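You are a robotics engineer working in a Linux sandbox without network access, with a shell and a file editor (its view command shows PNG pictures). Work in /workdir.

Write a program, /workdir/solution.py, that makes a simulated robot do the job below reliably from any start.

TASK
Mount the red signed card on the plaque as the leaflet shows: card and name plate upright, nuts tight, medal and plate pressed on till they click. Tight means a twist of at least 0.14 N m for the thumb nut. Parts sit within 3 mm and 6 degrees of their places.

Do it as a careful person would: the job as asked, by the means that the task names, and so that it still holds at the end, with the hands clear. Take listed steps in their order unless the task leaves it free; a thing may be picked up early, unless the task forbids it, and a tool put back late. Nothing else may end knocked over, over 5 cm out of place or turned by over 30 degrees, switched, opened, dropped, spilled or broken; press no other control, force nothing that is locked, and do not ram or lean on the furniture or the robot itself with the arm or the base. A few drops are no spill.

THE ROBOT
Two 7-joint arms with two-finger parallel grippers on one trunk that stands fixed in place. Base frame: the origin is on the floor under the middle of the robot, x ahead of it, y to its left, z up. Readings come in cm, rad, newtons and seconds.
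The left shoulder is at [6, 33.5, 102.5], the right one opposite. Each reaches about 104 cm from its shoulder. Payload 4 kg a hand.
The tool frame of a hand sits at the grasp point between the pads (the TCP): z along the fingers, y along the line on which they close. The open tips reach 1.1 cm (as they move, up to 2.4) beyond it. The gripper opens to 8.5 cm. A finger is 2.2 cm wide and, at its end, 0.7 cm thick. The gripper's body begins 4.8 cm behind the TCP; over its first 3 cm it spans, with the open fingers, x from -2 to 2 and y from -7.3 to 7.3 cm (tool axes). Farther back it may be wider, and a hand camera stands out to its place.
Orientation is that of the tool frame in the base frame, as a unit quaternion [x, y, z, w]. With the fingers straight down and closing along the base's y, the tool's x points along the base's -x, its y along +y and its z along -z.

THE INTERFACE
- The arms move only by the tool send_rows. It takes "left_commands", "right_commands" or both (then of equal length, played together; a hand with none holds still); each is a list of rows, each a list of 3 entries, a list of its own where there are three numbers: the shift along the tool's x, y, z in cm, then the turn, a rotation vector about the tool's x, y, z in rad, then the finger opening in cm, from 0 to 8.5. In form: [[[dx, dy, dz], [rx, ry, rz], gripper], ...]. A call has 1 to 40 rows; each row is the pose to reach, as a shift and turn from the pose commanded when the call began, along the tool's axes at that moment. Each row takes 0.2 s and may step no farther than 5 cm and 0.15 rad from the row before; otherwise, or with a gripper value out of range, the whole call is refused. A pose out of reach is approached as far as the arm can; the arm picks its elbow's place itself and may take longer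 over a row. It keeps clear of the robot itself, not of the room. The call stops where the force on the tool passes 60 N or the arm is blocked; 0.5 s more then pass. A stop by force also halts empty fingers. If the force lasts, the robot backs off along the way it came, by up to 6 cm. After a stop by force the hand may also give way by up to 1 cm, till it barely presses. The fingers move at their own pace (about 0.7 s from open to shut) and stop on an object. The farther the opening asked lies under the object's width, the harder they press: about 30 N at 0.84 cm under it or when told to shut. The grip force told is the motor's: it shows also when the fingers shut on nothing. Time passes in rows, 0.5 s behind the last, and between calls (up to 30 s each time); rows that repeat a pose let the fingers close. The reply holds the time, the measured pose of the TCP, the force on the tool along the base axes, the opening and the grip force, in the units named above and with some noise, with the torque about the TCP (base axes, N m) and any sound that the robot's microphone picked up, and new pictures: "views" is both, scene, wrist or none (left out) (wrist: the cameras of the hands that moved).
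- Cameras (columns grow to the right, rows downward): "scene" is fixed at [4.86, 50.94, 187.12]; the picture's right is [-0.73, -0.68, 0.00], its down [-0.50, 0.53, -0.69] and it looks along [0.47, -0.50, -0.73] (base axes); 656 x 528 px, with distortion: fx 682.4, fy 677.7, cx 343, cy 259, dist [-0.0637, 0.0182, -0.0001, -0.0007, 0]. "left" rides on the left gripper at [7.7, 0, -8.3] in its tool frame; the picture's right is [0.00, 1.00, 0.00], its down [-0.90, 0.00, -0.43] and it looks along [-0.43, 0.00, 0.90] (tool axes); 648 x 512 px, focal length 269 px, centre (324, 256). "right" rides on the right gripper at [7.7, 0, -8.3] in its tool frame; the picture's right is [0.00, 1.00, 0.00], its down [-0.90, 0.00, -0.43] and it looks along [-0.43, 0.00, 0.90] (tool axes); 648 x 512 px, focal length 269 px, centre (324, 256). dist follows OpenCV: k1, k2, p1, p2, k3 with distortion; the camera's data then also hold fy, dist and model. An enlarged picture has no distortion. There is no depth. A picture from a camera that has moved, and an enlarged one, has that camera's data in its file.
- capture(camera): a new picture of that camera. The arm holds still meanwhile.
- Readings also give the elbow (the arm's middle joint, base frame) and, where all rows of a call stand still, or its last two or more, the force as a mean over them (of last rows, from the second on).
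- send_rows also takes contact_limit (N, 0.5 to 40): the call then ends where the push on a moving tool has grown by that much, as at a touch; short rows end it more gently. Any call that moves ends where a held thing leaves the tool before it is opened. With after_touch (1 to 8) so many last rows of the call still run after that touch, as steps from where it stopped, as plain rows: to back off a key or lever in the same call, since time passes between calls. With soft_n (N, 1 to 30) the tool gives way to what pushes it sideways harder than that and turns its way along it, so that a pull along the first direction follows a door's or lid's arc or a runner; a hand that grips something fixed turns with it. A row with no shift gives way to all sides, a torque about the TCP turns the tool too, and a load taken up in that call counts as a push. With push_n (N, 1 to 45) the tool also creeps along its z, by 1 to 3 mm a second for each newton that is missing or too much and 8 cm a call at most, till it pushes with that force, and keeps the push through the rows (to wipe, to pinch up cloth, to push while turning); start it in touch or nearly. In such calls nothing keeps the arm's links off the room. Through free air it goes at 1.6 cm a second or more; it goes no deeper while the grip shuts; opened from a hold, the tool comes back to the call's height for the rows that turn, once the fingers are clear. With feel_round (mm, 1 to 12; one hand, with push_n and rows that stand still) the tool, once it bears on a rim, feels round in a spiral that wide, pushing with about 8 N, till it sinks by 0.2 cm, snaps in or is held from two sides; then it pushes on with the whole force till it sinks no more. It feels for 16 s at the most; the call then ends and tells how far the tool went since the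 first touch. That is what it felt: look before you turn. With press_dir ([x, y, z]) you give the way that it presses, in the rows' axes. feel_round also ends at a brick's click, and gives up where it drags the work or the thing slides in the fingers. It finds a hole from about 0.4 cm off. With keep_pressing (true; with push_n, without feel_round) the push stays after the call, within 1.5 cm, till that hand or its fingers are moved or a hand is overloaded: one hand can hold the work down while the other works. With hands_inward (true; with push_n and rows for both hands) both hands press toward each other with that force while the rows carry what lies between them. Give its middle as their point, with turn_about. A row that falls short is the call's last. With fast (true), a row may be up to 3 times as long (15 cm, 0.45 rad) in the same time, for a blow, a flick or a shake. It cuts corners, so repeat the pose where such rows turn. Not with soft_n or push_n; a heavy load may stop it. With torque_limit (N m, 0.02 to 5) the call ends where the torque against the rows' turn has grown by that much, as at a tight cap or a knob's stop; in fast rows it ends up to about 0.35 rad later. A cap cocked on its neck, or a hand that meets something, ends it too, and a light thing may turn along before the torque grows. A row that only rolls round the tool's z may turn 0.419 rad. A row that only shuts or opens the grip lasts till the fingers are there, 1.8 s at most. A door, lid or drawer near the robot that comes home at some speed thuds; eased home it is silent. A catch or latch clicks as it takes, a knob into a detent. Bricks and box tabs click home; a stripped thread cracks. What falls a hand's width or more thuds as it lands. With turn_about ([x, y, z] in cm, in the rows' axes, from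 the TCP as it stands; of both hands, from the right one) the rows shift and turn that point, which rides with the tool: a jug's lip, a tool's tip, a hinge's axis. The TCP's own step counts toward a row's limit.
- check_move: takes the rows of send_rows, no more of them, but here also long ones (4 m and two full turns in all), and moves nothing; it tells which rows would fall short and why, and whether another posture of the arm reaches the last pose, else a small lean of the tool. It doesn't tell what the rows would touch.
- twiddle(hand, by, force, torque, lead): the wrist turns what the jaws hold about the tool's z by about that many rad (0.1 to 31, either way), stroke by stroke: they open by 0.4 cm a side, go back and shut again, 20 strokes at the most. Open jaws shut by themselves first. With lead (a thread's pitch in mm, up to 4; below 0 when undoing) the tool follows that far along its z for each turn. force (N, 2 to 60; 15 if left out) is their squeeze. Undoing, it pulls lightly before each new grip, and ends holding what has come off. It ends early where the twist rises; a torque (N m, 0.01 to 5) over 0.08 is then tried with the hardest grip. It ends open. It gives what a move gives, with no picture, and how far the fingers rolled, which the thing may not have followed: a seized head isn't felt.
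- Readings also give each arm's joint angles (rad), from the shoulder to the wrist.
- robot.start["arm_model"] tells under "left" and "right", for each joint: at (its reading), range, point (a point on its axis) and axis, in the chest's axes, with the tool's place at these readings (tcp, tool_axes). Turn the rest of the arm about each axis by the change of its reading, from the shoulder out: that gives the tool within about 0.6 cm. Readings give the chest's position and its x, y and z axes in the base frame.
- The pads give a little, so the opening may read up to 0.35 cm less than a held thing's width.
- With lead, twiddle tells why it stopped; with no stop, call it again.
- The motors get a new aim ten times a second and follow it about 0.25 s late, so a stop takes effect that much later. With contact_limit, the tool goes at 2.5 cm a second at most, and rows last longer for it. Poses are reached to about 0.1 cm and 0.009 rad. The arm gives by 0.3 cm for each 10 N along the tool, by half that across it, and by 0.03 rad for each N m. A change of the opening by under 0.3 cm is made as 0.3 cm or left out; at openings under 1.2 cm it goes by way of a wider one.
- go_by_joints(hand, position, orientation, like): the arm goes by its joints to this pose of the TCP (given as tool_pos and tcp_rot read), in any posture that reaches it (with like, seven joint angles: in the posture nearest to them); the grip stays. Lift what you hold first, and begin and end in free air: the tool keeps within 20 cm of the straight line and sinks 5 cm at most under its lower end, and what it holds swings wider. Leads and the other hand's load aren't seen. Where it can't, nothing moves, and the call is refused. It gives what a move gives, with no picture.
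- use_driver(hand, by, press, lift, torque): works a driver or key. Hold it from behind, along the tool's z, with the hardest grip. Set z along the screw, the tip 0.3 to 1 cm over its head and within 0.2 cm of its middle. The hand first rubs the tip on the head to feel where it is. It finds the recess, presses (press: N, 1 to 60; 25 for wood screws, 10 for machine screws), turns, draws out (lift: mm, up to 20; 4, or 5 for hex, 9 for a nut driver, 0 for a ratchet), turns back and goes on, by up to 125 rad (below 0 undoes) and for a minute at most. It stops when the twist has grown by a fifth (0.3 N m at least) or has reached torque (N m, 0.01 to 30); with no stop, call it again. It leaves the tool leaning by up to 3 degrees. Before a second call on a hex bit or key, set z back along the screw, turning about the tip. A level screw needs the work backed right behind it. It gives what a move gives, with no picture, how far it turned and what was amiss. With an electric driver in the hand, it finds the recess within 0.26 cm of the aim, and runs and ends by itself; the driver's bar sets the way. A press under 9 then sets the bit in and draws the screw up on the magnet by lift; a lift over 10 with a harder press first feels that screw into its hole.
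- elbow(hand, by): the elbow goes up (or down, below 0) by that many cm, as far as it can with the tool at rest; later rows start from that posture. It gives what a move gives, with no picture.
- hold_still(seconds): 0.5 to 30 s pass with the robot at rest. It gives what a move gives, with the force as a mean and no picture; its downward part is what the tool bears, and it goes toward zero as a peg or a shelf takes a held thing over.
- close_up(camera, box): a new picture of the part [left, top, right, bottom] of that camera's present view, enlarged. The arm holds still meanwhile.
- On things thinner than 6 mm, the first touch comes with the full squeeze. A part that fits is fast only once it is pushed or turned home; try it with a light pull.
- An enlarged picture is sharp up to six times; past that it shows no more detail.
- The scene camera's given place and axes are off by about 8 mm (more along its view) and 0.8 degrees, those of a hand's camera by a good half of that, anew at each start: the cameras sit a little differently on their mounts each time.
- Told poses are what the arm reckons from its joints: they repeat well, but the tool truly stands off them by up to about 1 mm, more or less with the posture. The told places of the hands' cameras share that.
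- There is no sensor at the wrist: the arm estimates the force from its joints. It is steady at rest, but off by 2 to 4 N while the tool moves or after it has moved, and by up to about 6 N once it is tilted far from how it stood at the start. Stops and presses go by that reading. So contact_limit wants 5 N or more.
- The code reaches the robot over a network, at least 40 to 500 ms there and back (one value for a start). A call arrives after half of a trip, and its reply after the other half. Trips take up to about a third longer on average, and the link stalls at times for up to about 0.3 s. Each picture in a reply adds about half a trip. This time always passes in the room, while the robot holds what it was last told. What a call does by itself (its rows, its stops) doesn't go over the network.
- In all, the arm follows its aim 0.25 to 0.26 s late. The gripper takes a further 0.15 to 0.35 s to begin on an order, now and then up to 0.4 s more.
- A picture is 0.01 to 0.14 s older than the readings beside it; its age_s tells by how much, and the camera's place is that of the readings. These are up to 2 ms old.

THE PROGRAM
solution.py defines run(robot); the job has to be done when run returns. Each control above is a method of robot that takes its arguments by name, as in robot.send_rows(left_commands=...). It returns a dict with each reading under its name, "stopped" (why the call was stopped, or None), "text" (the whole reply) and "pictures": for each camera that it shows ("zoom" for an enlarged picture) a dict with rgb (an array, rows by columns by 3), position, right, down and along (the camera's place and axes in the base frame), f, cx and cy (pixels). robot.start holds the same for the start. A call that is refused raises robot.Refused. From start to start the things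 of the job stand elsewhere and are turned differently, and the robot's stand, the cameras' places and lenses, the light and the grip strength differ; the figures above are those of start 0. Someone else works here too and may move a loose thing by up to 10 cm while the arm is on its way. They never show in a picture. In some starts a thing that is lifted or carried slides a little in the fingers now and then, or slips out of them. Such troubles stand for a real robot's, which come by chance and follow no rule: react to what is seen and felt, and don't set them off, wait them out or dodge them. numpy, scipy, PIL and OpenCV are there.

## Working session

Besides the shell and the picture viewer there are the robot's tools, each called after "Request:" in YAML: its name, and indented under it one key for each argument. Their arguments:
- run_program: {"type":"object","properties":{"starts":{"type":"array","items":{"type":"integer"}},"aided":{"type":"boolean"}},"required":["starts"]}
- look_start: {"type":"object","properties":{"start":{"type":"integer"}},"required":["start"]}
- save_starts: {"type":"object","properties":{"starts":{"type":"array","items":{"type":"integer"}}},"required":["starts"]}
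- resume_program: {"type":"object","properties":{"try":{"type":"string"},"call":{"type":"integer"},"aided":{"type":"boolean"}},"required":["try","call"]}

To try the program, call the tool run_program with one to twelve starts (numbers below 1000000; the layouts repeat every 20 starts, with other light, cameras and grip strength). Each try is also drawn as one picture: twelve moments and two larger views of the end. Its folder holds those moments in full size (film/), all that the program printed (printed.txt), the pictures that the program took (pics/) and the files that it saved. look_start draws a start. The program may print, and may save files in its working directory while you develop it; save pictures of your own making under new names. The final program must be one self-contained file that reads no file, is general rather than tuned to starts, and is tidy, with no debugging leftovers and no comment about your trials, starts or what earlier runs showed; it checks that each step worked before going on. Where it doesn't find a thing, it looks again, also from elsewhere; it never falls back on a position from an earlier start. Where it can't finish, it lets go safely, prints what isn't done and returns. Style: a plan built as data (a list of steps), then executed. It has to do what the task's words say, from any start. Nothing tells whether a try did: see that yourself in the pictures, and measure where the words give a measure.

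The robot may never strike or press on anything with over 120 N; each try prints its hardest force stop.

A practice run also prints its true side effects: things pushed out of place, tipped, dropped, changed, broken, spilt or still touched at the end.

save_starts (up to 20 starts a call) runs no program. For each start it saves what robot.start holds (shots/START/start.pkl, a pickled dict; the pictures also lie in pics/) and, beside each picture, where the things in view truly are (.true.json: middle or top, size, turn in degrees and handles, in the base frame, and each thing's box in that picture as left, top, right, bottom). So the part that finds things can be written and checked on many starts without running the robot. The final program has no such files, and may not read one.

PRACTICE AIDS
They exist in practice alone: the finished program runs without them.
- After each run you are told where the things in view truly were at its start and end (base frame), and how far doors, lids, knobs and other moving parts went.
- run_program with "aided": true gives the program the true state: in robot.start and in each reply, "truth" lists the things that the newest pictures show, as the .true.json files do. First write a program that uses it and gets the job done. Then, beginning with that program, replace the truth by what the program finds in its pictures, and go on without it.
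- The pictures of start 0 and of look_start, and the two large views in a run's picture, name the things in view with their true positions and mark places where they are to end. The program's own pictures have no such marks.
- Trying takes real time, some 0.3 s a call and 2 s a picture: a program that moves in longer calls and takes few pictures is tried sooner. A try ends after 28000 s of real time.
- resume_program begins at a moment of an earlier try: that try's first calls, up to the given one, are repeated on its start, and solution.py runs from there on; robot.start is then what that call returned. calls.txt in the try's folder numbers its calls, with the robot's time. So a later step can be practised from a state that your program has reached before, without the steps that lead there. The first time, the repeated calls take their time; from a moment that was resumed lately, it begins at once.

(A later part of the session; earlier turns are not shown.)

Request:
run_program:
  starts: [60,71,75]

```text
start 60: the program ran to its end; ended at 444 s after 341 calls; force stops 0; side effects: none; picture: runs/012_start60/film.png
truly, at the start (base frame, cm): walnut plaque middle [56.6, -8.1, 95.3], turned -89.0 degrees; card bed middle [56.5, 9.8, 95.6], turned -90.0 degrees; signed card middle [56.0, -34.5, 95.1], turned -89.0 degrees; acrylic cover middle [56.5, 20.2, 95.3], turned -90.0 degrees; thumb nut middle [60.6, 26.6, 93.7], turned 81.0 degrees; thumb nut middle [43.5, 26.7, 93.7], turned -90.0 degrees; thumb nut middle [43.6, 8.2, 93.8], turned -44.0 degrees; thumb nut middle [44.1, 0.7, 93.7], turned -173.0 degrees; football medal middle [43.4, -23.2, 94.6], turned -150.0 degrees; name plate middle [47.0, -45.1, 93.7], turned 6.0 degrees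; parts rest middle [54.1, 15.0, 94.0], turned -90.0 degrees; signed card middle [55.7, -24.1, 95.1], turned -89.0 degrees; parts rest middle [51.9, -29.4, 94.0], turned -89.0 degrees; third cabinet shallow drawer middle [56.3, -5.7, 81.3], slid to 0.0 (shut 0.0, open 32.0); card plaque leaflet middle [76.2, -3.6, 106.3], turned -90.0 degrees
truly, at the end (base frame, cm): walnut plaque middle [56.6, -8.1, 95.3], turned -89.0 degrees; card bed middle [56.6, -4.0, 95.8], turned -89.0 degrees; signed card middle [55.9, -33.4, 95.1], turned -91.0 degrees; acrylic cover middle [56.5, 20.2, 95.3], turned -90.0 degrees; thumb nut middle [60.6, 26.6, 93.7], turned 81.0 degrees; thumb nut middle [43.5, 26.7, 93.7], turned -90.0 degrees; thumb nut middle [43.6, 8.2, 93.8], turned -44.0 degrees; thumb nut middle [44.1, 0.7, 93.7], turned -173.0 degrees; football medal middle [43.4, -23.2, 94.6], turned -150.0 degrees; name plate middle [47.0, -45.1, 93.7], turned 6.0 degrees; parts rest middle [51.9, -29.4, 94.0], turned -89.0 degrees; signed card middle [55.7, -24.1, 95.1], turned -89.0 degrees; light tent cord middle [78.0, -50.0, 94.6]; third cabinet shallow drawer middle [56.3, -5.7, 81.3], slid to 0.0 (shut 0.0, open 32.0); card plaque leaflet middle [76.2, -3.6, 106.3], turned -90.0 degrees; third cabinet tool drawer middle [56.1, -5.7, 72.9], slid to 0.0 (shut 0.0, open 32.0)
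truly, parts that move: third cabinet shallow drawer slides from 0 (shut) to 320 (open) mm: 0 at the start, 0 to 0 on the way, 0 at the end; light tent button slides from 0 (shut) to 2 (open) mm: -0 at the start, -0 to -0 on the way, -0 at the end; second cabinet shallow drawer slides from 0 (shut) to 320 (open) mm: 0 at the start, 0 to 0 on the way, 0 at the end; third cabinet tool drawer slides from 0 (shut) to 320 (open) mm: 0 at the start, 0 to 0 on the way, 0 at the end; third cabinet lowest drawer slides from 0 (shut) to 320 (open) mm: 0 at the start, 0 to 0 on the way, 0 at the end
lay the red card upright in the bed: the fingers did not close properly on the red card
lay the red card upright in the bed: the fingers did not close properly on the red card
lay the red card upright in the bed: the fingers did not close properly on the red card
lay the red card upright in the bed: the fingers did not close properly on the red card
lay the red card upright in the bed: the fingers did not close properly on the red card
lay the red card upright in the bed: the fingers did not close properly on the red card
Not done: lay the red card upright in the bed; set the cover on the studs; screw thumb nut 1 down tight; screw thumb nut 2 down tight; screw thumb nut 3 down tight; screw thumb nut 4 down tight; press the medal on; press the name plate on, upright; take the hands away

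start 71: the program ran to its end; ended at 244 s after 120 calls; force stops 0; side effects: none; picture: runs/012_start71/film.png
truly, at the start (base frame, cm): walnut plaque middle [45.7, 3.1, 95.3], turned -86.0 degrees; card bed middle [46.5, 19.8, 95.6], turned -90.0 degrees; signed card middle [46.4, -25.7, 95.1], turned -91.0 degrees; acrylic cover middle [46.5, 30.2, 95.3], turned -90.0 degrees; thumb nut middle [33.1, 16.6, 93.7], turned 82.0 degrees; thumb nut middle [34.8, 23.9, 94.5], turned -19.0 degrees; thumb nut middle [38.1, 36.9, 93.7], turned -121.0 degrees; thumb nut middle [57.9, 36.2, 93.7], turned 151.0 degrees; football medal middle [47.2, -34.5, 93.7], turned -77.0 degrees; name plate middle [40.3, -35.3, 93.7], turned 42.0 degrees; signed card middle [46.6, -15.3, 95.1], turned -91.0 degrees; parts rest middle [42.5, -20.4, 94.0], turned -91.0 degrees; parts rest middle [44.1, 25.0, 94.0], turned -90.0 degrees; card plaque leaflet middle [66.0, 6.0, 106.3], turned -90.0 degrees
truly, at the end (base frame, cm): walnut plaque middle [45.7, 3.1, 95.3], turned -86.0 degrees; card bed middle [46.5, 19.8, 95.6], turned -90.0 degrees; signed card middle [46.4, -25.7, 95.1], turned -91.0 degrees; acrylic cover middle [46.5, 30.2, 95.3], turned -90.0 degrees; thumb nut middle [33.1, 16.6, 93.7], turned 82.0 degrees; thumb nut middle [34.8, 23.9, 94.5], turned -19.0 degrees; thumb nut middle [38.1, 36.9, 93.7], turned -121.0 degrees; thumb nut middle [57.9, 36.2, 93.7], turned 151.0 degrees; football medal middle [47.2, -34.5, 93.7], turned -77.0 degrees; name plate middle [40.3, -35.3, 93.7], turned 42.0 degrees; light tent button middle [24.7, -63.5, 113.0], slid to -0.0 (shut 0.0, open 0.2); parts rest middle [42.5, -20.4, 94.0], turned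 -91.0 degrees; signed card middle [46.6, -15.3, 95.1], turned -91.0 degrees; parts rest middle [44.1, 25.0, 94.0], turned -90.0 degrees
truly, parts that move: third cabinet shallow drawer slides from 0 (shut) to 320 (open) mm: 0 at the start, 0 to 0 on the way, 0 at the end; third cabinet tool drawer slides from 0 (shut) to 320 (open) mm: 0 at the start, 0 to 0 on the way, 0 at the end; second cabinet shallow drawer slides from 0 (shut) to 320 (open) mm: 0 at the start, 0 to 0 on the way, 0 at the end; light tent button slides from 0 (shut) to 2 (open) mm: -0 at the start, -0 to -0 on the way, -0 at the end
find the parts: the left hand fell short of its goal
^^^^^^^^^^^^^^^^^^^^^^^^^^^^^^^^^^^^
  File "solution.py", line 1655, in call
    try: r=getattr(s._r,name)(**k)
           ~~~~~~~~~~~~~~~~~~^^^^^
           ~~~~~~~~~~~~^^
Refused: row 4 steps farther than a row can; nothing moved

start 75: the program ran to its end; ended at 198 s after 111 calls; force stops 0; side effects: none; picture: runs/012_start75/film.png
truly, at the start (base frame, cm): walnut plaque middle [58.6, -4.5, 95.3], turned -91.0 degrees; card bed middle [61.5, 14.8, 95.6], turned -90.0 degrees; signed card middle [62.5, -31.3, 95.1], turned -90.0 degrees; acrylic cover middle [61.5, 25.2, 95.3], turned -90.0 degrees; thumb nut middle [56.0, 8.5, 93.7], turned 81.0 degrees; thumb nut middle [50.7, 24.2, 94.5], turned -63.0 degrees; thumb nut middle [51.2, 31.6, 93.7], turned 55.0 degrees; thumb nut middle [48.7, 10.6, 93.9], turned -83.0 degrees; football medal middle [50.2, -22.0, 94.6], turned -99.0 degrees; name plate middle [63.0, -41.0, 93.7], turned -36.0 degrees; parts rest middle [58.5, -26.1, 94.0], turned -90.0 degrees; signed card middle [62.4, -20.9, 95.1], turned -90.0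 degrees
truly, at the end (base frame, cm): walnut plaque middle [58.6, -4.5, 95.3], turned -91.0 degrees; card bed middle [61.5, 14.8, 95.6], turned -90.0 degrees; signed card middle [62.5, -31.3, 95.1], turned -90.0 degrees; acrylic cover middle [61.5, 25.2, 95.3], turned -90.0 degrees; thumb nut middle [56.0, 8.5, 93.7], turned 81.0 degrees; thumb nut middle [50.7, 24.2, 94.5], turned -63.0 degrees; thumb nut middle [51.2, 31.6, 93.7], turned 55.0 degrees; thumb nut middle [48.7, 10.6, 93.9], turned -83.0 degrees; football medal middle [50.2, -22.0, 94.6], turned -99.0 degrees; name plate middle [63.0, -41.0, 93.7], turned -36.0 degrees; parts rest middle [58.5, -26.1, 94.0], turned -90.0 degrees; parts rest middle [59.1, 20.0, 94.0], turned -90.0 degrees; signed card middle [62.4, -20.9, 95.1], turned -90.0 degrees
truly, parts that move: light tent button slides from 0 (shut) to 2 (open) mm: -0 at the start, -0 to -0 on the way, -0 at the end; third cabinet shallow drawer slides from 0 (shut) to 320 (open) mm: 0 at the start, 0 to 0 on the way, 0 at the end; third cabinet tool drawer slides from 0 (shut) to 320 (open) mm: 0 at the start, 0 to 0 on the way, 0 at the end
```

```bash
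cd /workdir && cut -c1-210 runs/012_start75/log.txt | grep -v '^.*elbow.*XX' | head -60; cut -c1-200 runs/012_start60/log.txt | grep -v sighting | head -48
```

```text
  31 #10 left 4 [-0.043 0.052 0.220] [0.037 0.012 -0.030] [0.176 -0.186 -0.280] [0.660 0.663 -0.337 0.705 0.208 1.792 -0.176] F [-1.100 -0.800 -1.600] elbow [26.710 17.680 135.810] [24.023 15.227 135.688]
  38 #17 left 2 [-0.053 -0.028 -0.010] [0.037 -0.058 -0.070] [0.294 0.137 -0.133] [0.698 0.766 -0.319 0.506 0.225 1.890 -0.157] F [-0.100 0.700 -1.000] elbow [28.610 14.790 132.890] [26.533 12.744 132.613]
  41 #18 down True [0.067 0.002 -1.470] [-1.200 -0.200 1.500]
  45 #19 roll [-0.023 -0.008 -1.460] [0.000 -1.000 -1.700] [0.599 0.785 -0.672 0.592 0.480 1.850 1.740]
  56 #26 left 1.50 [0.027 0.032 -0.050] [-0.033 -0.038 0.030] [-0.068 0.147 -0.241] [0.710 0.796 -0.330 0.443 0.250 1.925 -0.154] F [0.200 0.100 -1.100] elbow [29.100 13.910 132.100] [27.109 12.004 131.679]
  63 #33 left 1 [-0.003 -0.028 -0.060] [-0.013 0.062 0.020] [0.137 -0.294 -0.133] [0.714 0.812 -0.326 0.408 0.250 1.932 -0.150] F [0.000 -0.800 -0.500] elbow [29.410 13.480 131.620] [27.555 11.685 131.106]
  66 #34 down True [-0.003 0.012 -1.460] [-0.500 -0.800 1.300]
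  70 #35 roll [0.077 -0.028 -1.480] [-0.200 -1.000 -1.700] [0.634 0.827 -0.641 0.494 0.480 1.887 1.759]
  81 #42 left 0.60 [-0.003 -0.038 0.000] [0.027 -0.018 0.000] [-0.147 -0.068 0.121] [0.728 0.850 -0.340 0.333 0.281 1.974 -0.147] F [0.400 0.600 -0.300] elbow [29.900 12.480 130.400] [28.463 10.651 129.553]
  84 #43 down True [-0.023 0.012 -1.450] [0.800 0.800 0.300]
  88 #44 roll [0.027 0.032 -1.490] [-0.600 -1.600 -0.800] [0.646 0.845 -0.635 0.452 0.485 1.908 1.780]
  94 #47 left 0.30 [-0.063 -0.048 -0.020] [0.007 -0.018 -0.010] [-0.029 0.255 -0.026] [0.738 0.887 -0.360 0.253 0.309 2.021 -0.134] F [-1.000 -0.800 -1.000] elbow [30.380 11.600 129.210] [29.437 9.725 127.871]
 102 #54 left 0.10 [0.017 0.022 0.060] [-0.023 0.022 0.080] [0.029 -0.255 -0.026] [0.738 0.887 -0.360 0.251 0.307 2.014 -0.134] F [-1.200 -0.800 -1.100] elbow [30.410 11.620 129.300] [29.386 9.788 127.977]
 118 #62 right 4 [0.003 -0.027 -0.010] [0.043 0.013 -0.010] [0.372 -0.352 0.241] [0.656 0.675 -0.351 0.686 0.230 1.799 -0.176] F [0.300 0.800 0.600] elbow [27.000 -17.500 135.510] [24.388 -15.206 135.748]
 125 #69 right 2 [-0.037 -0.067 0.030] [-0.057 0.023 -0.050] [-0.166 -0.548 -0.229] [0.689 0.766 -0.335 0.506 0.241 1.880 -0.162] F [0.200 0.200 -0.100] elbow [28.790 -15.010 132.920] [26.542 -13.182 133.237]
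 128 #70 down True [0.043 0.023 -1.460] [-0.500 -1.200 1.100]
 132 #71 roll [0.033 0.053 -1.480] [0.300 -1.500 0.300] [0.778 0.750 0.009 0.555 -0.003 1.843 -2.073]
 143 #78 right 1.50 [0.043 -0.077 0.050] [0.003 0.003 0.010] [0.039 -0.108 0.280] [0.717 0.801 -0.264 0.424 0.201 1.925 -0.127] F [-0.300 -0.200 0.000] elbow [29.000 -13.600 131.900] [27.485 -12.216 131.920]
 150 #85 right 1 [0.083 -0.037 0.000] [0.003 0.073 0.010] [-0.000 0.000 -0.229] [0.731 0.840 -0.255 0.342 0.204 1.967 -0.127] F [-0.100 -1.200 0.000] elbow [29.590 -12.610 130.710] [28.377 -11.306 130.561]
 154 #86 down True [0.063 0.023 -1.580] [0.300 -2.200 1.200]
 158 #87 roll [0.073 -0.017 -1.520] [0.400 -0.800 0.400] [0.768 0.801 -0.023 0.457 0.016 1.887 -2.082]
 168 #94 right 0.60 [-0.087 -0.027 0.060] [0.073 -0.027 0.000] [-0.068 -0.147 0.026] [0.738 0.866 -0.234 0.286 0.192 1.993 -0.112] F [0.600 -1.600 0.300] elbow [30.000 -11.920 129.900] [28.974 -10.821 129.684]
 171 #95 down True [-0.017 0.013 -1.460] [0.800 -1.600 0.600]
 175 #96 roll [-0.037 0.023 -1.480] [1.100 -0.500 -0.300] [0.778 0.829 0.023 0.400 -0.019 1.918 -2.073]
 186 #103 right 0.30 [0.063 -0.007 0.020] [0.023 -0.117 0.010] [-0.039 0.108 0.133] [0.754 0.892 -0.161 0.225 0.138 2.030 -0.091] F [1.600 -0.400 0.600] elbow [30.190 -11.000 129.000] [29.664 -10.151 128.507]
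 194 #110 right 0.10 [-0.047 -0.057 -0.030] [-0.057 -0.017 0.010] [-0.000 0.000 -0.337] [0.778 0.908 0.031 0.182 -0.028 2.053 -0.077] F [0.600 -0.600 0.600] elbow [29.990 -10.090 128.400] [30.114 -9.583 127.566
 198 #111 END real 284.39 cpu 1.53
   0 #0 STEP bring the hands in front
  16 #2 STEP calibrate the hands' cameras
  30 #15 table 0.60 [56.28 -7.12 96.41|-88.5° t0.0°] 0.70 [56.81 -7.54 95.70|-88.8° t0.1°]
  30 #15 fixture leaflet 0.46/0.58[66.52 -3.14 93.50|-88.1° t63.0°] 0.29/0.51[66.96 -21.60 93.50|-90.2° t63.0°] 0.25/0.37[37.84 1.76 93.50|-88.5° t63.0°]
  68 #35 calibrate left cover [56.165 19.886 96.096] 0.63 [0.168 0.356 -0.363] [0.683 -0.462 0.002]
 102 #55 calibrate right red card [55.995 -33.786 95.796] 0.78 [0.411 0.417 0.195] [0.076 0.381 -0.289]
 102 #55 STEP find the parts
 115 #62 inspect right plaque [56.812 -7.543 94.996] -> [56.63 -8.08 95.19|-88.4° t0.3°] fit 0.40 colour 0.51 above -0.57
 134 #76 fixture leaflet 0.50/0.89[66.92 -3.36 92.99|-90.1° t63.0°] 0.32/0.55[66.90 -20.68 92.99|-90.0° t63.0°] 0.27/0.66[66.96 10.96 92.99|-90.2° t63.0°]
 134 #76 fixture rest of bed and cover 0.84/0.72[54.22 15.10 93.79|-89.9° t0.0°] 0.56/0.48[33.73 37.66 93.79|90.2° t0.0°] 0.52/0.61[30.50 -38.51 93.79|-0.1° t0.0°]
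 134 #76 fixture rest of the cards 0.61/0.75[51.82 -29.52 93.79|-88.6° t0.1°] 0.20/0.65[54.71 14.72 93.79|0.0° t0.1°] 0.16/0.45[66.96 -8.42 93.79|-88.4° t0.0°]
 144 #82 inspect right red card [56.202 -34.588 95.293] -> [55.89 -34.54 95.44|-88.7° t0.2°] fit 0.65 colour 0.79 above 2.12
 153 #88 inspect right blue card [55.735 -24.085 95.293] -> [55.78 -24.19 95.10|-88.2° t2.0°] fit 0.55 colour 0.82 above 1.62
 161 #94 inspect right medal [43.556 -23.447 94.893] -> [43.21 -23.24 95.57|30.8° t13.5°] fit 0.54 colour 0.68 above 0.97
 171 #100 inspect right name plate [46.785 -45.096 94.893] -> [46.89 -45.11 94.64|5.8° t3.2°] fit 0.53 colour 0.53 above 0.10
 183 #107 inspect left cover [56.576 20.219 95.593] -> [56.48 20.21 95.66|90.0° t0.3°] fit 0.66 colour 0.59 above 2.03
 192 #113 inspect left card bed [56.598 10.203 96.193] -> [56.61 9.78 95.98|89.8° t0.8°] fit 0.37 colour 0.74 above 1.69
 200 #119 inspect left thumb nut [43.556 8.053 94.593] -> [43.28 8.28 94.85|2.3° t16.8°] fit 0.72 colour 0.69 above 0.33
 207 #125 inspect left thumb nut [44.081 0.528 94.593] -> [44.05 0.75 94.54|-7.8° t0.3°] fit 0.69 colour 0.63 above 0.14
 217 #131 inspect left thumb nut [43.480 26.887 94.593] -> [43.38 26.78 94.51|11.6° t0.3°] fit 0.60 colour 0.65 above 0.11
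 224 #137 inspect left thumb nut [60.455 26.712 94.593] -> [60.48 26.65 94.49|6.3° t0.6°] fit 0.77 colour 0.67 above 0.09
 224 #137 STEP set the card bed on the studs
 224 #137 plan card bed left final w 7.00 held [0.00 0.00 0.53|-90.0° t180.0°] pick [56.62 9.78 96.52|-0.2° t179.2°] place [56.52 -4.08 96.90|1.6° t179.7°]
 232 #143 plaque left [56.61 -7.92 95.23|-88.6° t0.3°] 0.28
 232 #143 plan card bed left final w 7.00 held [0.00 0.00 0.53|-90.0° t180.0°] pick [56.62 9.78 96.52|-0.2° t179.2°] place [56.51 -3.92 96.94|1.4° t179.7°]
 235 #146 confirm card bed [-0.103 0.023 0.143] [-0.055 -0.901 0.134] joint 0.37 own 0.55
 243 #154 grip card bed left [56.48 9.82 96.69|-0.1° t179.4°] open 7.01 N 20.60 err [0.035 0.022 0.031]
 246 #157 hold card bed 0.60[-0.024 0.025 0.014][-0.501 0.509 -0.054] 0.63[-0.029 0.025 0.042][-0.468 0.331 -0.033]
 250 #160 hold card bed 0.42[0.000 0.001 0.010][0.030 -0.339 0.018] 0.44[-0.158 -0.007 0.065][0.057 0.182 0.109]
 252 #162 confirm plaque [0.069 0.010 -0.002] [-0.002 -0.001 -0.084] joint 0.28 own 0.23
 257 #168 above [-0.057 -0.040 -0.084] roll -0.68 F [1.600 -0.400 -1.200]
 259 #169    > send_rows stopped in row 11 (left hand): the force on the tool changed by as much as was asked; the commanded pose now lies on the row's line, as far along as the tool got
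 259 #169 insert card bed (0, 0) rise 2.38 off [-0.028 -0.008] F [1.600 -0.100 0.900] N 20.00
 261 #172 hold card bed 0.43[-0.001 0.001 0.005][0.017 -0.272 0.006] 0.46[-0.147 -0.006 0.050][0.059 0.254 0.110]
 264 #174 confirm plaque [0.004 -0.001 -0.004] [0.000 -0.001 -0.005] joint 0.27 own 0.22
 269 #180 above [-0.009 -0.032 0.045] roll -0.68 F [2.500 2.300 -1.400]
 272 #181    > send_rows stopped in row 12 (left hand): the force on the tool changed by as much as was asked; the commanded pose now lies on the row's line, as far along as the tool got
 272 #181 insert card bed (0.08, 0) rise 2.41 off [0.050 -0.008] F [0.600 1.300 0.300] N 20.50
 274 #184 hold card bed 0.42[-0.032 -0.001 0.004][0.102 -0.543 0.017] 0.47[-0.117 -0.007 0.032][0.095 -0.275 0.091]
 276 #186 confirm plaque [-0.000 -0.006 0.002] [-0.001 0.000 0.102] joint 0.27 own 0.21
 281 #192 above [0.041 -0.052 -0.041] roll -0.69 F [2.300 2.500 0.000]
 287 #194 insert card bed (-0.08, 0) rise 0.02 off [-0.098 -0.059] F [0.200 -2.700 2.500] N 20.40
 295 #202 plaque left [56.67 -7.96 95.14|-88.7° t0.3°] 0.39
 295 #202 accept card bed score 0.21 aside 0.05 rise 0.02 deg 0.48 [-0.045 0.016 0.020]
 295 #202 STEP lay the red card upright in the bed
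 295 #202 plan red card right final w 6.35 held [0.00 0.00 1.58|90.0° t180.0°] pick [55.90 -34.53 97.02|1.3° t179.8°] place [56.58 -3.90 97.80|1.4° t179.7°]
 305 #209 plaque right [56.62 -8.14 95.24|-88.6° t0.3°] 0.36
 305 #209 plan red card right final w 6.35 held [0.00 0.00 1.58|90.0° t180.0°] pick [55.90 -34.53 97.02|1.3° t179.8°] place [56.53 -4.08 97.90|1.4° t179.7°]
```

```bash
cd /workdir && cut -c1-260 runs/012_start71/log.txt | grep -v sighting | grep -v '^  ' | tail -32
```

```text
 114 #53 calibrate right red card [45.989 -24.897 96.070] 0.77 [0.584 0.074 0.365] [0.538 -0.082 0.002]
 114 #53 STEP find the parts
 130 #61 inspect left plaque [45.612 3.485 95.270] -> [45.67 3.14 95.14|-85.8° t0.1°] fit 0.31 colour 0.57 above -0.84
 150 #74 fixture leaflet 0.45/0.58[56.66 0.00 92.94|-90.0° t63.0°] 0.37/0.88[56.64 6.04 92.94|-89.9° t63.0°] 0.34/0.62[56.61 20.43 92.94|-89.9° t63.0°]
 150 #74 fixture rest of bed and cover 0.89/0.73[44.12 24.98 93.74|-89.7° t0.1°] 0.52/0.60[42.79 44.91 93.74|90.1° t0.0°] 0.40/0.44[33.63 -19.77 93.74|179.0° t0.0°]
 150 #74 fixture rest of the cards 0.63/0.74[42.57 -20.37 93.74|-90.9° t0.1°] 0.39/0.50[42.63 -16.36 93.74|-90.7° t0.0°] 0.21/0.55[43.73 25.03 93.74|0.8° t0.1°]
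 163 #80 inspect right red card [46.510 -25.615 95.241] -> [46.36 -25.70 95.29|-91.0° t1.4°] fit 0.77 colour 0.79 above 1.93
 174 #86 inspect right blue card [46.632 -15.265 95.241] -> [46.53 -15.21 95.30|-90.9° t1.1°] fit 0.76 colour 0.81 above 1.96
 184 #92 inspect right medal [47.114 -34.463 94.841] -> [47.17 -34.50 94.71|103.1° t0.6°] fit 0.79 colour 0.63 above 0.26
 196 #98 inspect right name plate [40.289 -35.338 94.841] -> [40.41 -35.37 94.36|41.9° t2.5°] fit 0.51 colour 0.56 above -0.12
 210 #105 inspect left cover [46.403 30.178 95.541] -> [46.64 30.16 95.57|90.2° t0.3°] fit 0.56 colour 0.55 above 1.99
 221 #111 inspect left card bed [46.718 20.025 96.141] -> [46.60 19.72 96.01|90.1° t0.6°] fit 0.44 colour 0.74 above 1.81
 242 #117    > send_rows left hand out of reach, approached as far as the arm can: row 6 (row 6: joint 6, 7 at its end (1 is at the shoulder); short by 0.2 cm and 0.07 rad)
 243 #118    > send_rows left hand out of reach, approached as far as the arm can: row 2 (row 2: joint 6, 7 at its end (1 is at the shoulder); short by 0.3 cm and 0.087 rad)
 243 #118 SHORT left [16.91 36.21 115.76|-18.2° t159.9°] [15.62 32.57 115.53|75.6° t159.8°] [2.014 -0.819 -0.052 1.948 0.347 2.046 3.067] (np.float64(16.787907365070303), np.float64(1.8907559222527448), np.float64(1.6946857638207555))
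 244 #119    > send_rows left hand out of reach, approached as far as the arm can: row 1 (row 1: joint 6, 7 at its end (1 is at the shoulder); short by 0.3 cm and 0.122 rad)
 244 #119 SHORT left [16.91 36.21 115.76|-18.2° t159.9°] [15.69 32.50 115.47|74.6° t160.2°] [2.037 -0.817 -0.045 1.948 0.346 2.051 3.067] (np.float64(16.787907365070303), np.float64(1.8907559222527448), np.float64(1.6946857638207555))
 244 #119 SETBACK the left hand fell short of its goal
 244 #119 STEP find the parts
 244 #119 REFUSED send_rows row 4 steps farther than a row can; nothing moved
 244 #119 Traceback (most recent call last):
Refused: row 4 steps farther than a row can; nothing moved

 244 #119 END real 423.36 cpu 50.18
```

```bash
cd /workdir && wc -l src/*.py dev/*.py && cat src/10_base.py src/20_arm.py
```

```text
   94 src/10_base.py
  258 src/20_arm.py
  125 src/30_shapes.py
   67 src/35_kinds.py
   84 src/40_fit.py
  149 src/50_find.py
  160 src/60_bench.py
  201 src/70_eyes.py
  161 src/80_grasps.py
  152 src/90_hands.py
  186 src/95_job.py
   54 dev/collect.py
   28 dev/log.py
   16 dev/reach.py
 1735 total
"""Mount the red signed card on the walnut plaque, in the order of the leaflet.

Lengths are in cm, angles in rad, forces in N. Poses are 4x4 matrices in the base frame. A part's
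own frame has its origin in the middle of its top face, x along its reading direction and z out of
that face.
"""
import heapq
from dataclasses import dataclass, field, replace
from functools import lru_cache
from itertools import islice, product

import cv2
import numpy as np
from scipy.ndimage import gaussian_filter1d
from scipy.optimize import least_squares
from scipy.spatial.transform import Rotation

UP = np.array([0.0, 0.0, 1.0])


class Setback(Exception):
    """An attempt went wrong in a way that looking and trying again may mend."""


# ---------------------------------------------------------------------------------------------
# Poses
# ---------------------------------------------------------------------------------------------

def shift(x=0.0, y=0.0, z=0.0):
    pose = np.eye(4)
    pose[:3, 3] = x, y, z
    return pose


def turn(x=0.0, y=0.0, z=0.0):
    pose = np.eye(4)
    pose[:3, :3] = cv2.Rodrigues(np.array([x, y, z], float))[0]
    return pose


def inverse(pose):
    undone = np.eye(4)
    undone[:3, :3], undone[:3, 3] = pose[:3, :3].T, -pose[:3, 3] @ pose[:3, :3]
    return undone


def apply(pose, points):
    return np.asarray(points, float) @ pose[:3, :3].T + pose[:3, 3]


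def placed(pose, position):
    """The pose with its orientation kept and another position."""
    moved = pose.copy()
    moved[:3, 3] = position
    return moved


def rotvec(pose):
    return Rotation.from_matrix(pose[:3, :3]).as_rotvec()


def heading(pose):
    return np.arctan2(pose[1, 0], pose[0, 0])


def tilt(pose):
    """Angle between the pose's z axis and the vertical, either way up."""
    return np.arccos(min(1.0, abs(pose[2, 2])))


def unit(vectors):
    vectors = np.asarray(vectors, float)
    return vectors / np.maximum(np.linalg.norm(vectors, axis=-1, keepdims=True), 1e-9)


def wrap(angle):
    return (angle + np.pi) % (2 * np.pi) - np.pi


def swing(source, target):
    """The shortest turn that takes one direction to another."""
    axis = np.cross(source, target)
    return turn(*unit(axis) * np.arctan2(np.linalg.norm(axis), np.dot(source, target)))


def pointing_down(position, camera_side):
    """Tool pose with the fingers straight down and the camera towards the given heading."""
    return shift(*position) @ turn(z=camera_side) @ turn(x=np.pi)


def corners(xs, ys, zs):
    return np.array(list(product(xs, ys, zs)), float)


# ---------------------------------------------------------------------------------------------
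# The hand's shape, its camera and the arm
# ---------------------------------------------------------------------------------------------

MAX_OPENING = 8.5
WRIST_ROLL_LIMIT = 2.85


def tip_reach(opening):
    """How far the fingertips stand beyond the TCP; they swing on a parallel linkage."""
    return np.sqrt(5.715 ** 2 - (opening / 2 - 0.58) ** 2) - 3.28


def hand_blocks(opening):
    """Fingers, links, palm, body and camera: each block by two rectangles (xs, ys, z), tool frame."""
    gap, tip = opening / 2, tip_reach(opening)
    finger = [(((-1.1, 1.1), (gap, gap + 0.75), tip), ((-1.1, 1.1), (gap, gap + 1.35), tip - 1.6)),
              (((-1.1, 1.1), (gap, gap + 1.35), tip - 1.6), ((-1.1, 1.1), (gap, gap + 1.35), tip - 3.9)),
              (((-1.9, 1.9), (gap + 0.1, gap + 3.3), tip - 3.9), ((-2, 2), (gap + 0.1, gap + 3.3), tip - 5.4)),
              (((-2, 2), (gap + 0.1, gap + 3.3), tip - 5.4), ((-2, 2), (0.7, 7.3), -7.8))]
    mirrored = [[(xs, (-ys[0], -ys[1]), z) for xs, ys, z in block] for block in finger]
    boxes = [((-3.6, 3.6), (-3.6, 3.6), -6.3, -7.8), ((-4, 4), (-4, 4), -7.8, -28),
             ((6, 10.2), (-1.6, 1.6), -8.2, -12.5), ((0, 8.3), (-4.7, 4.7), -13.5, -17.5),
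             ((-6, 0), (-2, 2), -8.5, -13.5)]
    return finger + mirrored + [((xs, ys, front), (xs, ys, back)) for xs, ys, front, back in boxes]


@lru_cache(maxsize=64)
def hand_points(opening):
    """Points all over the hand, and the room each should keep: more the farther from the tips."""
    points = []
    for block in hand_blocks(opening):
        grids = [corners(np.linspace(*xs, 4), np.linspace(*ys, 3), (z,)) for xs, ys, z in block]
        points += [*np.linspace(*grids, 4)]
    points = np.vstack(points)
    return points, 0.06 + 0.06 * (tip_reach(opening) - points[:, 2])


class View:
    """One picture of a hand's camera, with the pose of the tool when it was taken."""

    def __init__(self, picture, tool, mount, opening):
        self.rgb = np.ascontiguousarray(picture["rgb"])
        self.smooth = cv2.GaussianBlur(self.rgb.astype(np.float32), (0, 0), 0.7)
        self.focal = picture["f"]
        self.middle = np.array([picture["cx"], picture["cy"]])
        self.size = np.array(self.rgb.shape[1::-1])
        self.tool, self.camera, self.opening = tool, tool @ mount, opening
        self.eye = self.camera[:3, 3]
        self.open_to_view = np.ones(self.rgb.shape[:2], np.uint8)
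        for block in hand_blocks(opening)[:9]:
            hull = np.vstack([corners(xs, ys, (z,)) for xs, ys, z in block])
            outline = np.clip(self.project(apply(tool, hull)), -2e4, 2e4).astype(np.int32)
            cv2.fillConvexPoly(self.open_to_view, cv2.convexHull(outline), 0)

    def project(self, points):
        local = (np.asarray(points, float) - self.eye) @ self.camera[:3, :3]
        return self.focal * local[..., :2] / np.maximum(local[..., 2:], 0.1) + self.middle

    def rays(self, pixels):
        flat = (np.asarray(pixels, float) - self.middle) / self.focal
        local = np.concatenate([flat, np.ones(flat.shape[:-1] + (1,))], -1)
        return unit(local @ self.camera[:3, :3].T)

    def shows(self, pixels):
        """Which pixels lie in the picture and are not covered by the hand."""
        inside = np.all((pixels >= 1) & (pixels < self.size - 2), -1)
        index = np.clip(pixels, 0, self.size - 1).astype(int)
        return inside & (self.open_to_view[index[..., 1], index[..., 0]] > 0)

    def flatten(self, plane, shape, scale):
        """The picture as laid on a plane, and where it is valid.

        Columns run along the plane's x and rows along its y, `scale` pixels to the cm; the
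        plane's origin is in the middle.
        """
        steps = plane[:3, :2] / scale
        origin = plane[:3, 3] - steps @ (np.array(shape) - 1) / 2 - self.eye
        lens = np.array([[self.focal, 0, self.middle[0]], [0, self.focal, self.middle[1]], [0, 0, 1]])
        warp = lens @ self.camera[:3, :3].T @ np.c_[steps, origin]
        shrink = self.focal / np.linalg.norm(plane[:3, 3] - self.eye) / scale
        source = cv2.GaussianBlur(self.rgb, (0, 0), 0.4 * shrink) if shrink > 1.5 else self.rgb
        flags = cv2.WARP_INVERSE_MAP | cv2.INTER_LINEAR
        image = cv2.warpPerspective(source, warp, shape, flags=flags, borderMode=cv2.BORDER_REPLICATE)
        valid = cv2.warpPerspective(self.open_to_view, warp, shape, flags=cv2.WARP_INVERSE_MAP)
        columns, rows = np.meshgrid(np.arange(shape[0]), np.arange(shape[1]))
        ahead = warp[2, 0] * columns + warp[2, 1] * rows + warp[2, 2] > 0
        return image, (valid > 0) & ahead


def on_plane(plane, shape, scale, pixels):
    """Base-frame points of pixels in a picture made by View.flatten."""
    flat = (np.asarray(pixels, float) - (np.array(shape) - 1) / 2) / scale
    return plane[:3, 3] + flat @ plane[:3, :2].T


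class Arm:
    """One arm: its readings, its reach, its moves and its camera.

    holding, held: the thing between its fingers and that thing's pose in the tool frame
    """

    def __init__(self, robot, name):
        self.robot, self.name = robot, name
        self.read(robot.start)
        self.grip = MAX_OPENING
        self.holding, self.held = None, None
        model = robot.start["arm_model"][name]
        chest = np.eye(4)
        chest[:3, :3] = np.transpose(robot.start["chest axes"])
        chest[:3, 3] = robot.start["chest position"]
        self.shoulder, elbow, wrist, tcp = apply(chest, [*model["point"][1:6:2], model["tcp"]])
        self.upper, self.fore, self.hand = np.linalg.norm(
            np.diff([self.shoulder, elbow, wrist, tcp], axis=0), axis=1)
        self.side = np.sign(self.shoulder[1])
        self.lens = robot.start["pictures"][name]
        camera = placed(np.eye(4), self.lens["position"])
        camera[:3, :3] = Rotation.from_matrix(
            np.c_[self.lens["right"], self.lens["down"], self.lens["along"]]).as_matrix()
        self.mount = inverse(self.pose) @ camera

    def read(self, reply):
        self.reply = reply
        self.pose = placed(np.eye(4), reply[f"{self.name}_tool_pos"])
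        self.pose[:3, :3] = Rotation.from_quat(reply[f"{self.name}_tcp_rot"]).as_matrix()
        self.joints = np.array(reply[f"{self.name}_joint angles"])
        self.opening = reply[f"{self.name}_opening"]
        self.squeeze = reply[f"{self.name}_grasp_force"]
        self.force = np.array(reply[f"{self.name}_wrist_force"])
        self.elbow = np.array(reply[f"{self.name}_elbow"])
        return reply

    @property
    def position(self):
        return self.pose[:3, 3]

    @property
    def roll(self):
        """Clockwise turn of the wrist from the middle of its range."""
        return self.side * self.joints[6]

    def links(self, pose):
        """With the elbow up: the vectors from the shoulder to the elbow and to the wrist."""
        span = pose[:3, 3] - self.hand * pose[:3, 2] - self.shoulder
        length = np.linalg.norm(span)
        along = span / length
        run = min(self.upper, (length ** 2 + self.upper ** 2 - self.fore ** 2) / (2 * length))
        return along * run + unit(UP - along * along[2]) * np.sqrt(self.upper ** 2 - run ** 2), span

    def posture(self, pose):
        """With the elbow up: reach to spare (cm), the wrist's bend and the wrist's roll."""
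        elbow, span = self.links(pose)
        length = np.linalg.norm(span)
        spare = min(self.upper + self.fore - length, length - 26.0)
        forearm = pose[:3, :3].T @ unit(span - elbow)
        return spare, np.arccos(np.clip(forearm[2], -1, 1)), -np.arctan2(forearm[1], forearm[0])

    def within_reach(self, pose, margin=3.5):
        """The pose drawn towards the shoulder as far as the arm's length demands."""
        inward = unit((self.shoulder - pose[:3, 3]) * [1, 1, 0])
        for _ in range(80):
            if np.linalg.norm(self.links(pose)[1]) < self.upper + self.fore - margin:
                break
            pose = shift(*0.5 * inward) @ pose
        return pose

    def rolled_to(self, pose, roll):
        """The pose turned about its own z so that the wrist has the given roll."""
        return pose @ turn(z=roll - self.posture(pose)[2])

    def line(self, start, goal, step=4.5):
        """Poses along a straight line, turning the way round that the wrist's range allows."""
        first, last = self.posture(start)[2], self.posture(goal)[2]
        if np.allclose(start, self.pose):
            first = self.roll + wrap(first - self.roll)
        lean = rotvec(swing(start[:3, 2], goal[:3, 2]))
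        span = goal[:3, 3] - start[:3, 3]

        def at(share):
            pose = placed(turn(*lean * share) @ start, start[:3, 3] + span * share)
            return self.rolled_to(pose, first + (last - first) * share)

        probes = [at(share) for share in np.linspace(0, 1, 7)]
        steepest = max(np.linalg.norm(rotvec(inverse(a) @ b)) for a, b in zip(probes, probes[1:]))
        count = int(np.ceil(max(np.linalg.norm(span) / step, 6 * steepest / 0.135, 1)))
        return [at(index / count) for index in range(1, count + 1)]

    def rows(self, steps, **options):
        """Send poses given in the tool's present frame, each with its finger opening."""
        rows = [[pose[:3, 3].tolist(), rotvec(pose).tolist(), float(opening)] for pose, opening in steps]
        self.grip = rows[-1][2]
        return self.read(self.robot.send_rows(**{f"{self.name}_commands": rows}, **options))

    def follow(self, path, opening=None, **options):
        """Go through base-frame poses; tell whether the last one was reached without a stop."""
        opening = self.grip if opening is None else opening
        origin = self.pose
        for index in range(0, len(path), 20):
            part = path[index:index + 20]
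            reply = self.rows([(inverse(origin) @ pose, opening) for pose in part], **options)
            if reply["stopped"]:
                return False
            origin = part[-1]
        return True

    def move(self, goal, opening=None, step=4.5, **options):
        return self.follow(self.line(self.pose, goal, step), opening, **options)

    def unwind(self, goal):
        """Go to an upright pose in free air by the joints, ending with the elbow up."""
        elbow, span = self.links(goal)
        _, bend, roll = self.posture(goal)
        like = [-self.side * np.arctan2(span[1], span[0]),
                np.arctan2(elbow @ unit(span * [1, 1, 0]), elbow[2]), 0.0,
                np.arccos(unit(elbow) @ unit(span - elbow)), 0.0, bend, self.side * roll]
        try:
            self.read(self.robot.go_by_joints(
                hand=self.name, position=goal[:3, 3].tolist(), like=[float(angle) for angle in like],
                orientation=Rotation.from_matrix(goal[:3, :3]).as_quat().tolist()))
        except self.robot.Refused:
            return False
        return True

    def raise_elbow(self):
        sag = self.shoulder[2] + self.links(self.pose)[0][2] - self.elbow[2]
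        if sag > 4.0:
            self.read(self.robot.elbow(hand=self.name, by=float(sag)))

    def settle(self, goal, tolerance=0.025):
        """Correct what is left between the measured pose and the goal."""
        for _ in range(5):
            error = inverse(self.pose) @ goal
            if np.linalg.norm(error[:3, 3]) < tolerance and np.linalg.norm(rotvec(error)) < 0.005:
                return
            self.move(goal)

    def fingers(self, opening):
        return self.rows([(np.eye(4), opening)])

    def grips(self):
        return self.squeeze > 5.0

    def rest(self, seconds=0.5):
        return self.read(self.robot.hold_still(seconds=seconds))

    def look(self, points):
        """Come to rest and take an enlarged picture that just holds the given points."""
        self.rest()
        whole = View(self.lens, self.pose, self.mount, self.opening)
        pixels = np.clip(whole.project(points), 0, whole.size)
        low, high = pixels.min(0), pixels.max(0)
        size = whole.size * np.clip(((high - low) / whole.size).max(), 1 / 6, 1)
        low = np.clip((low + high - size) / 2, 0, whole.size - size)
        box = [int(value) for value in (*low, *(low + size))]
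        picture = self.robot.close_up(camera=self.name, box=box)["pictures"]["zoom"]
        return View(picture, self.pose, self.mount, self.opening)
```

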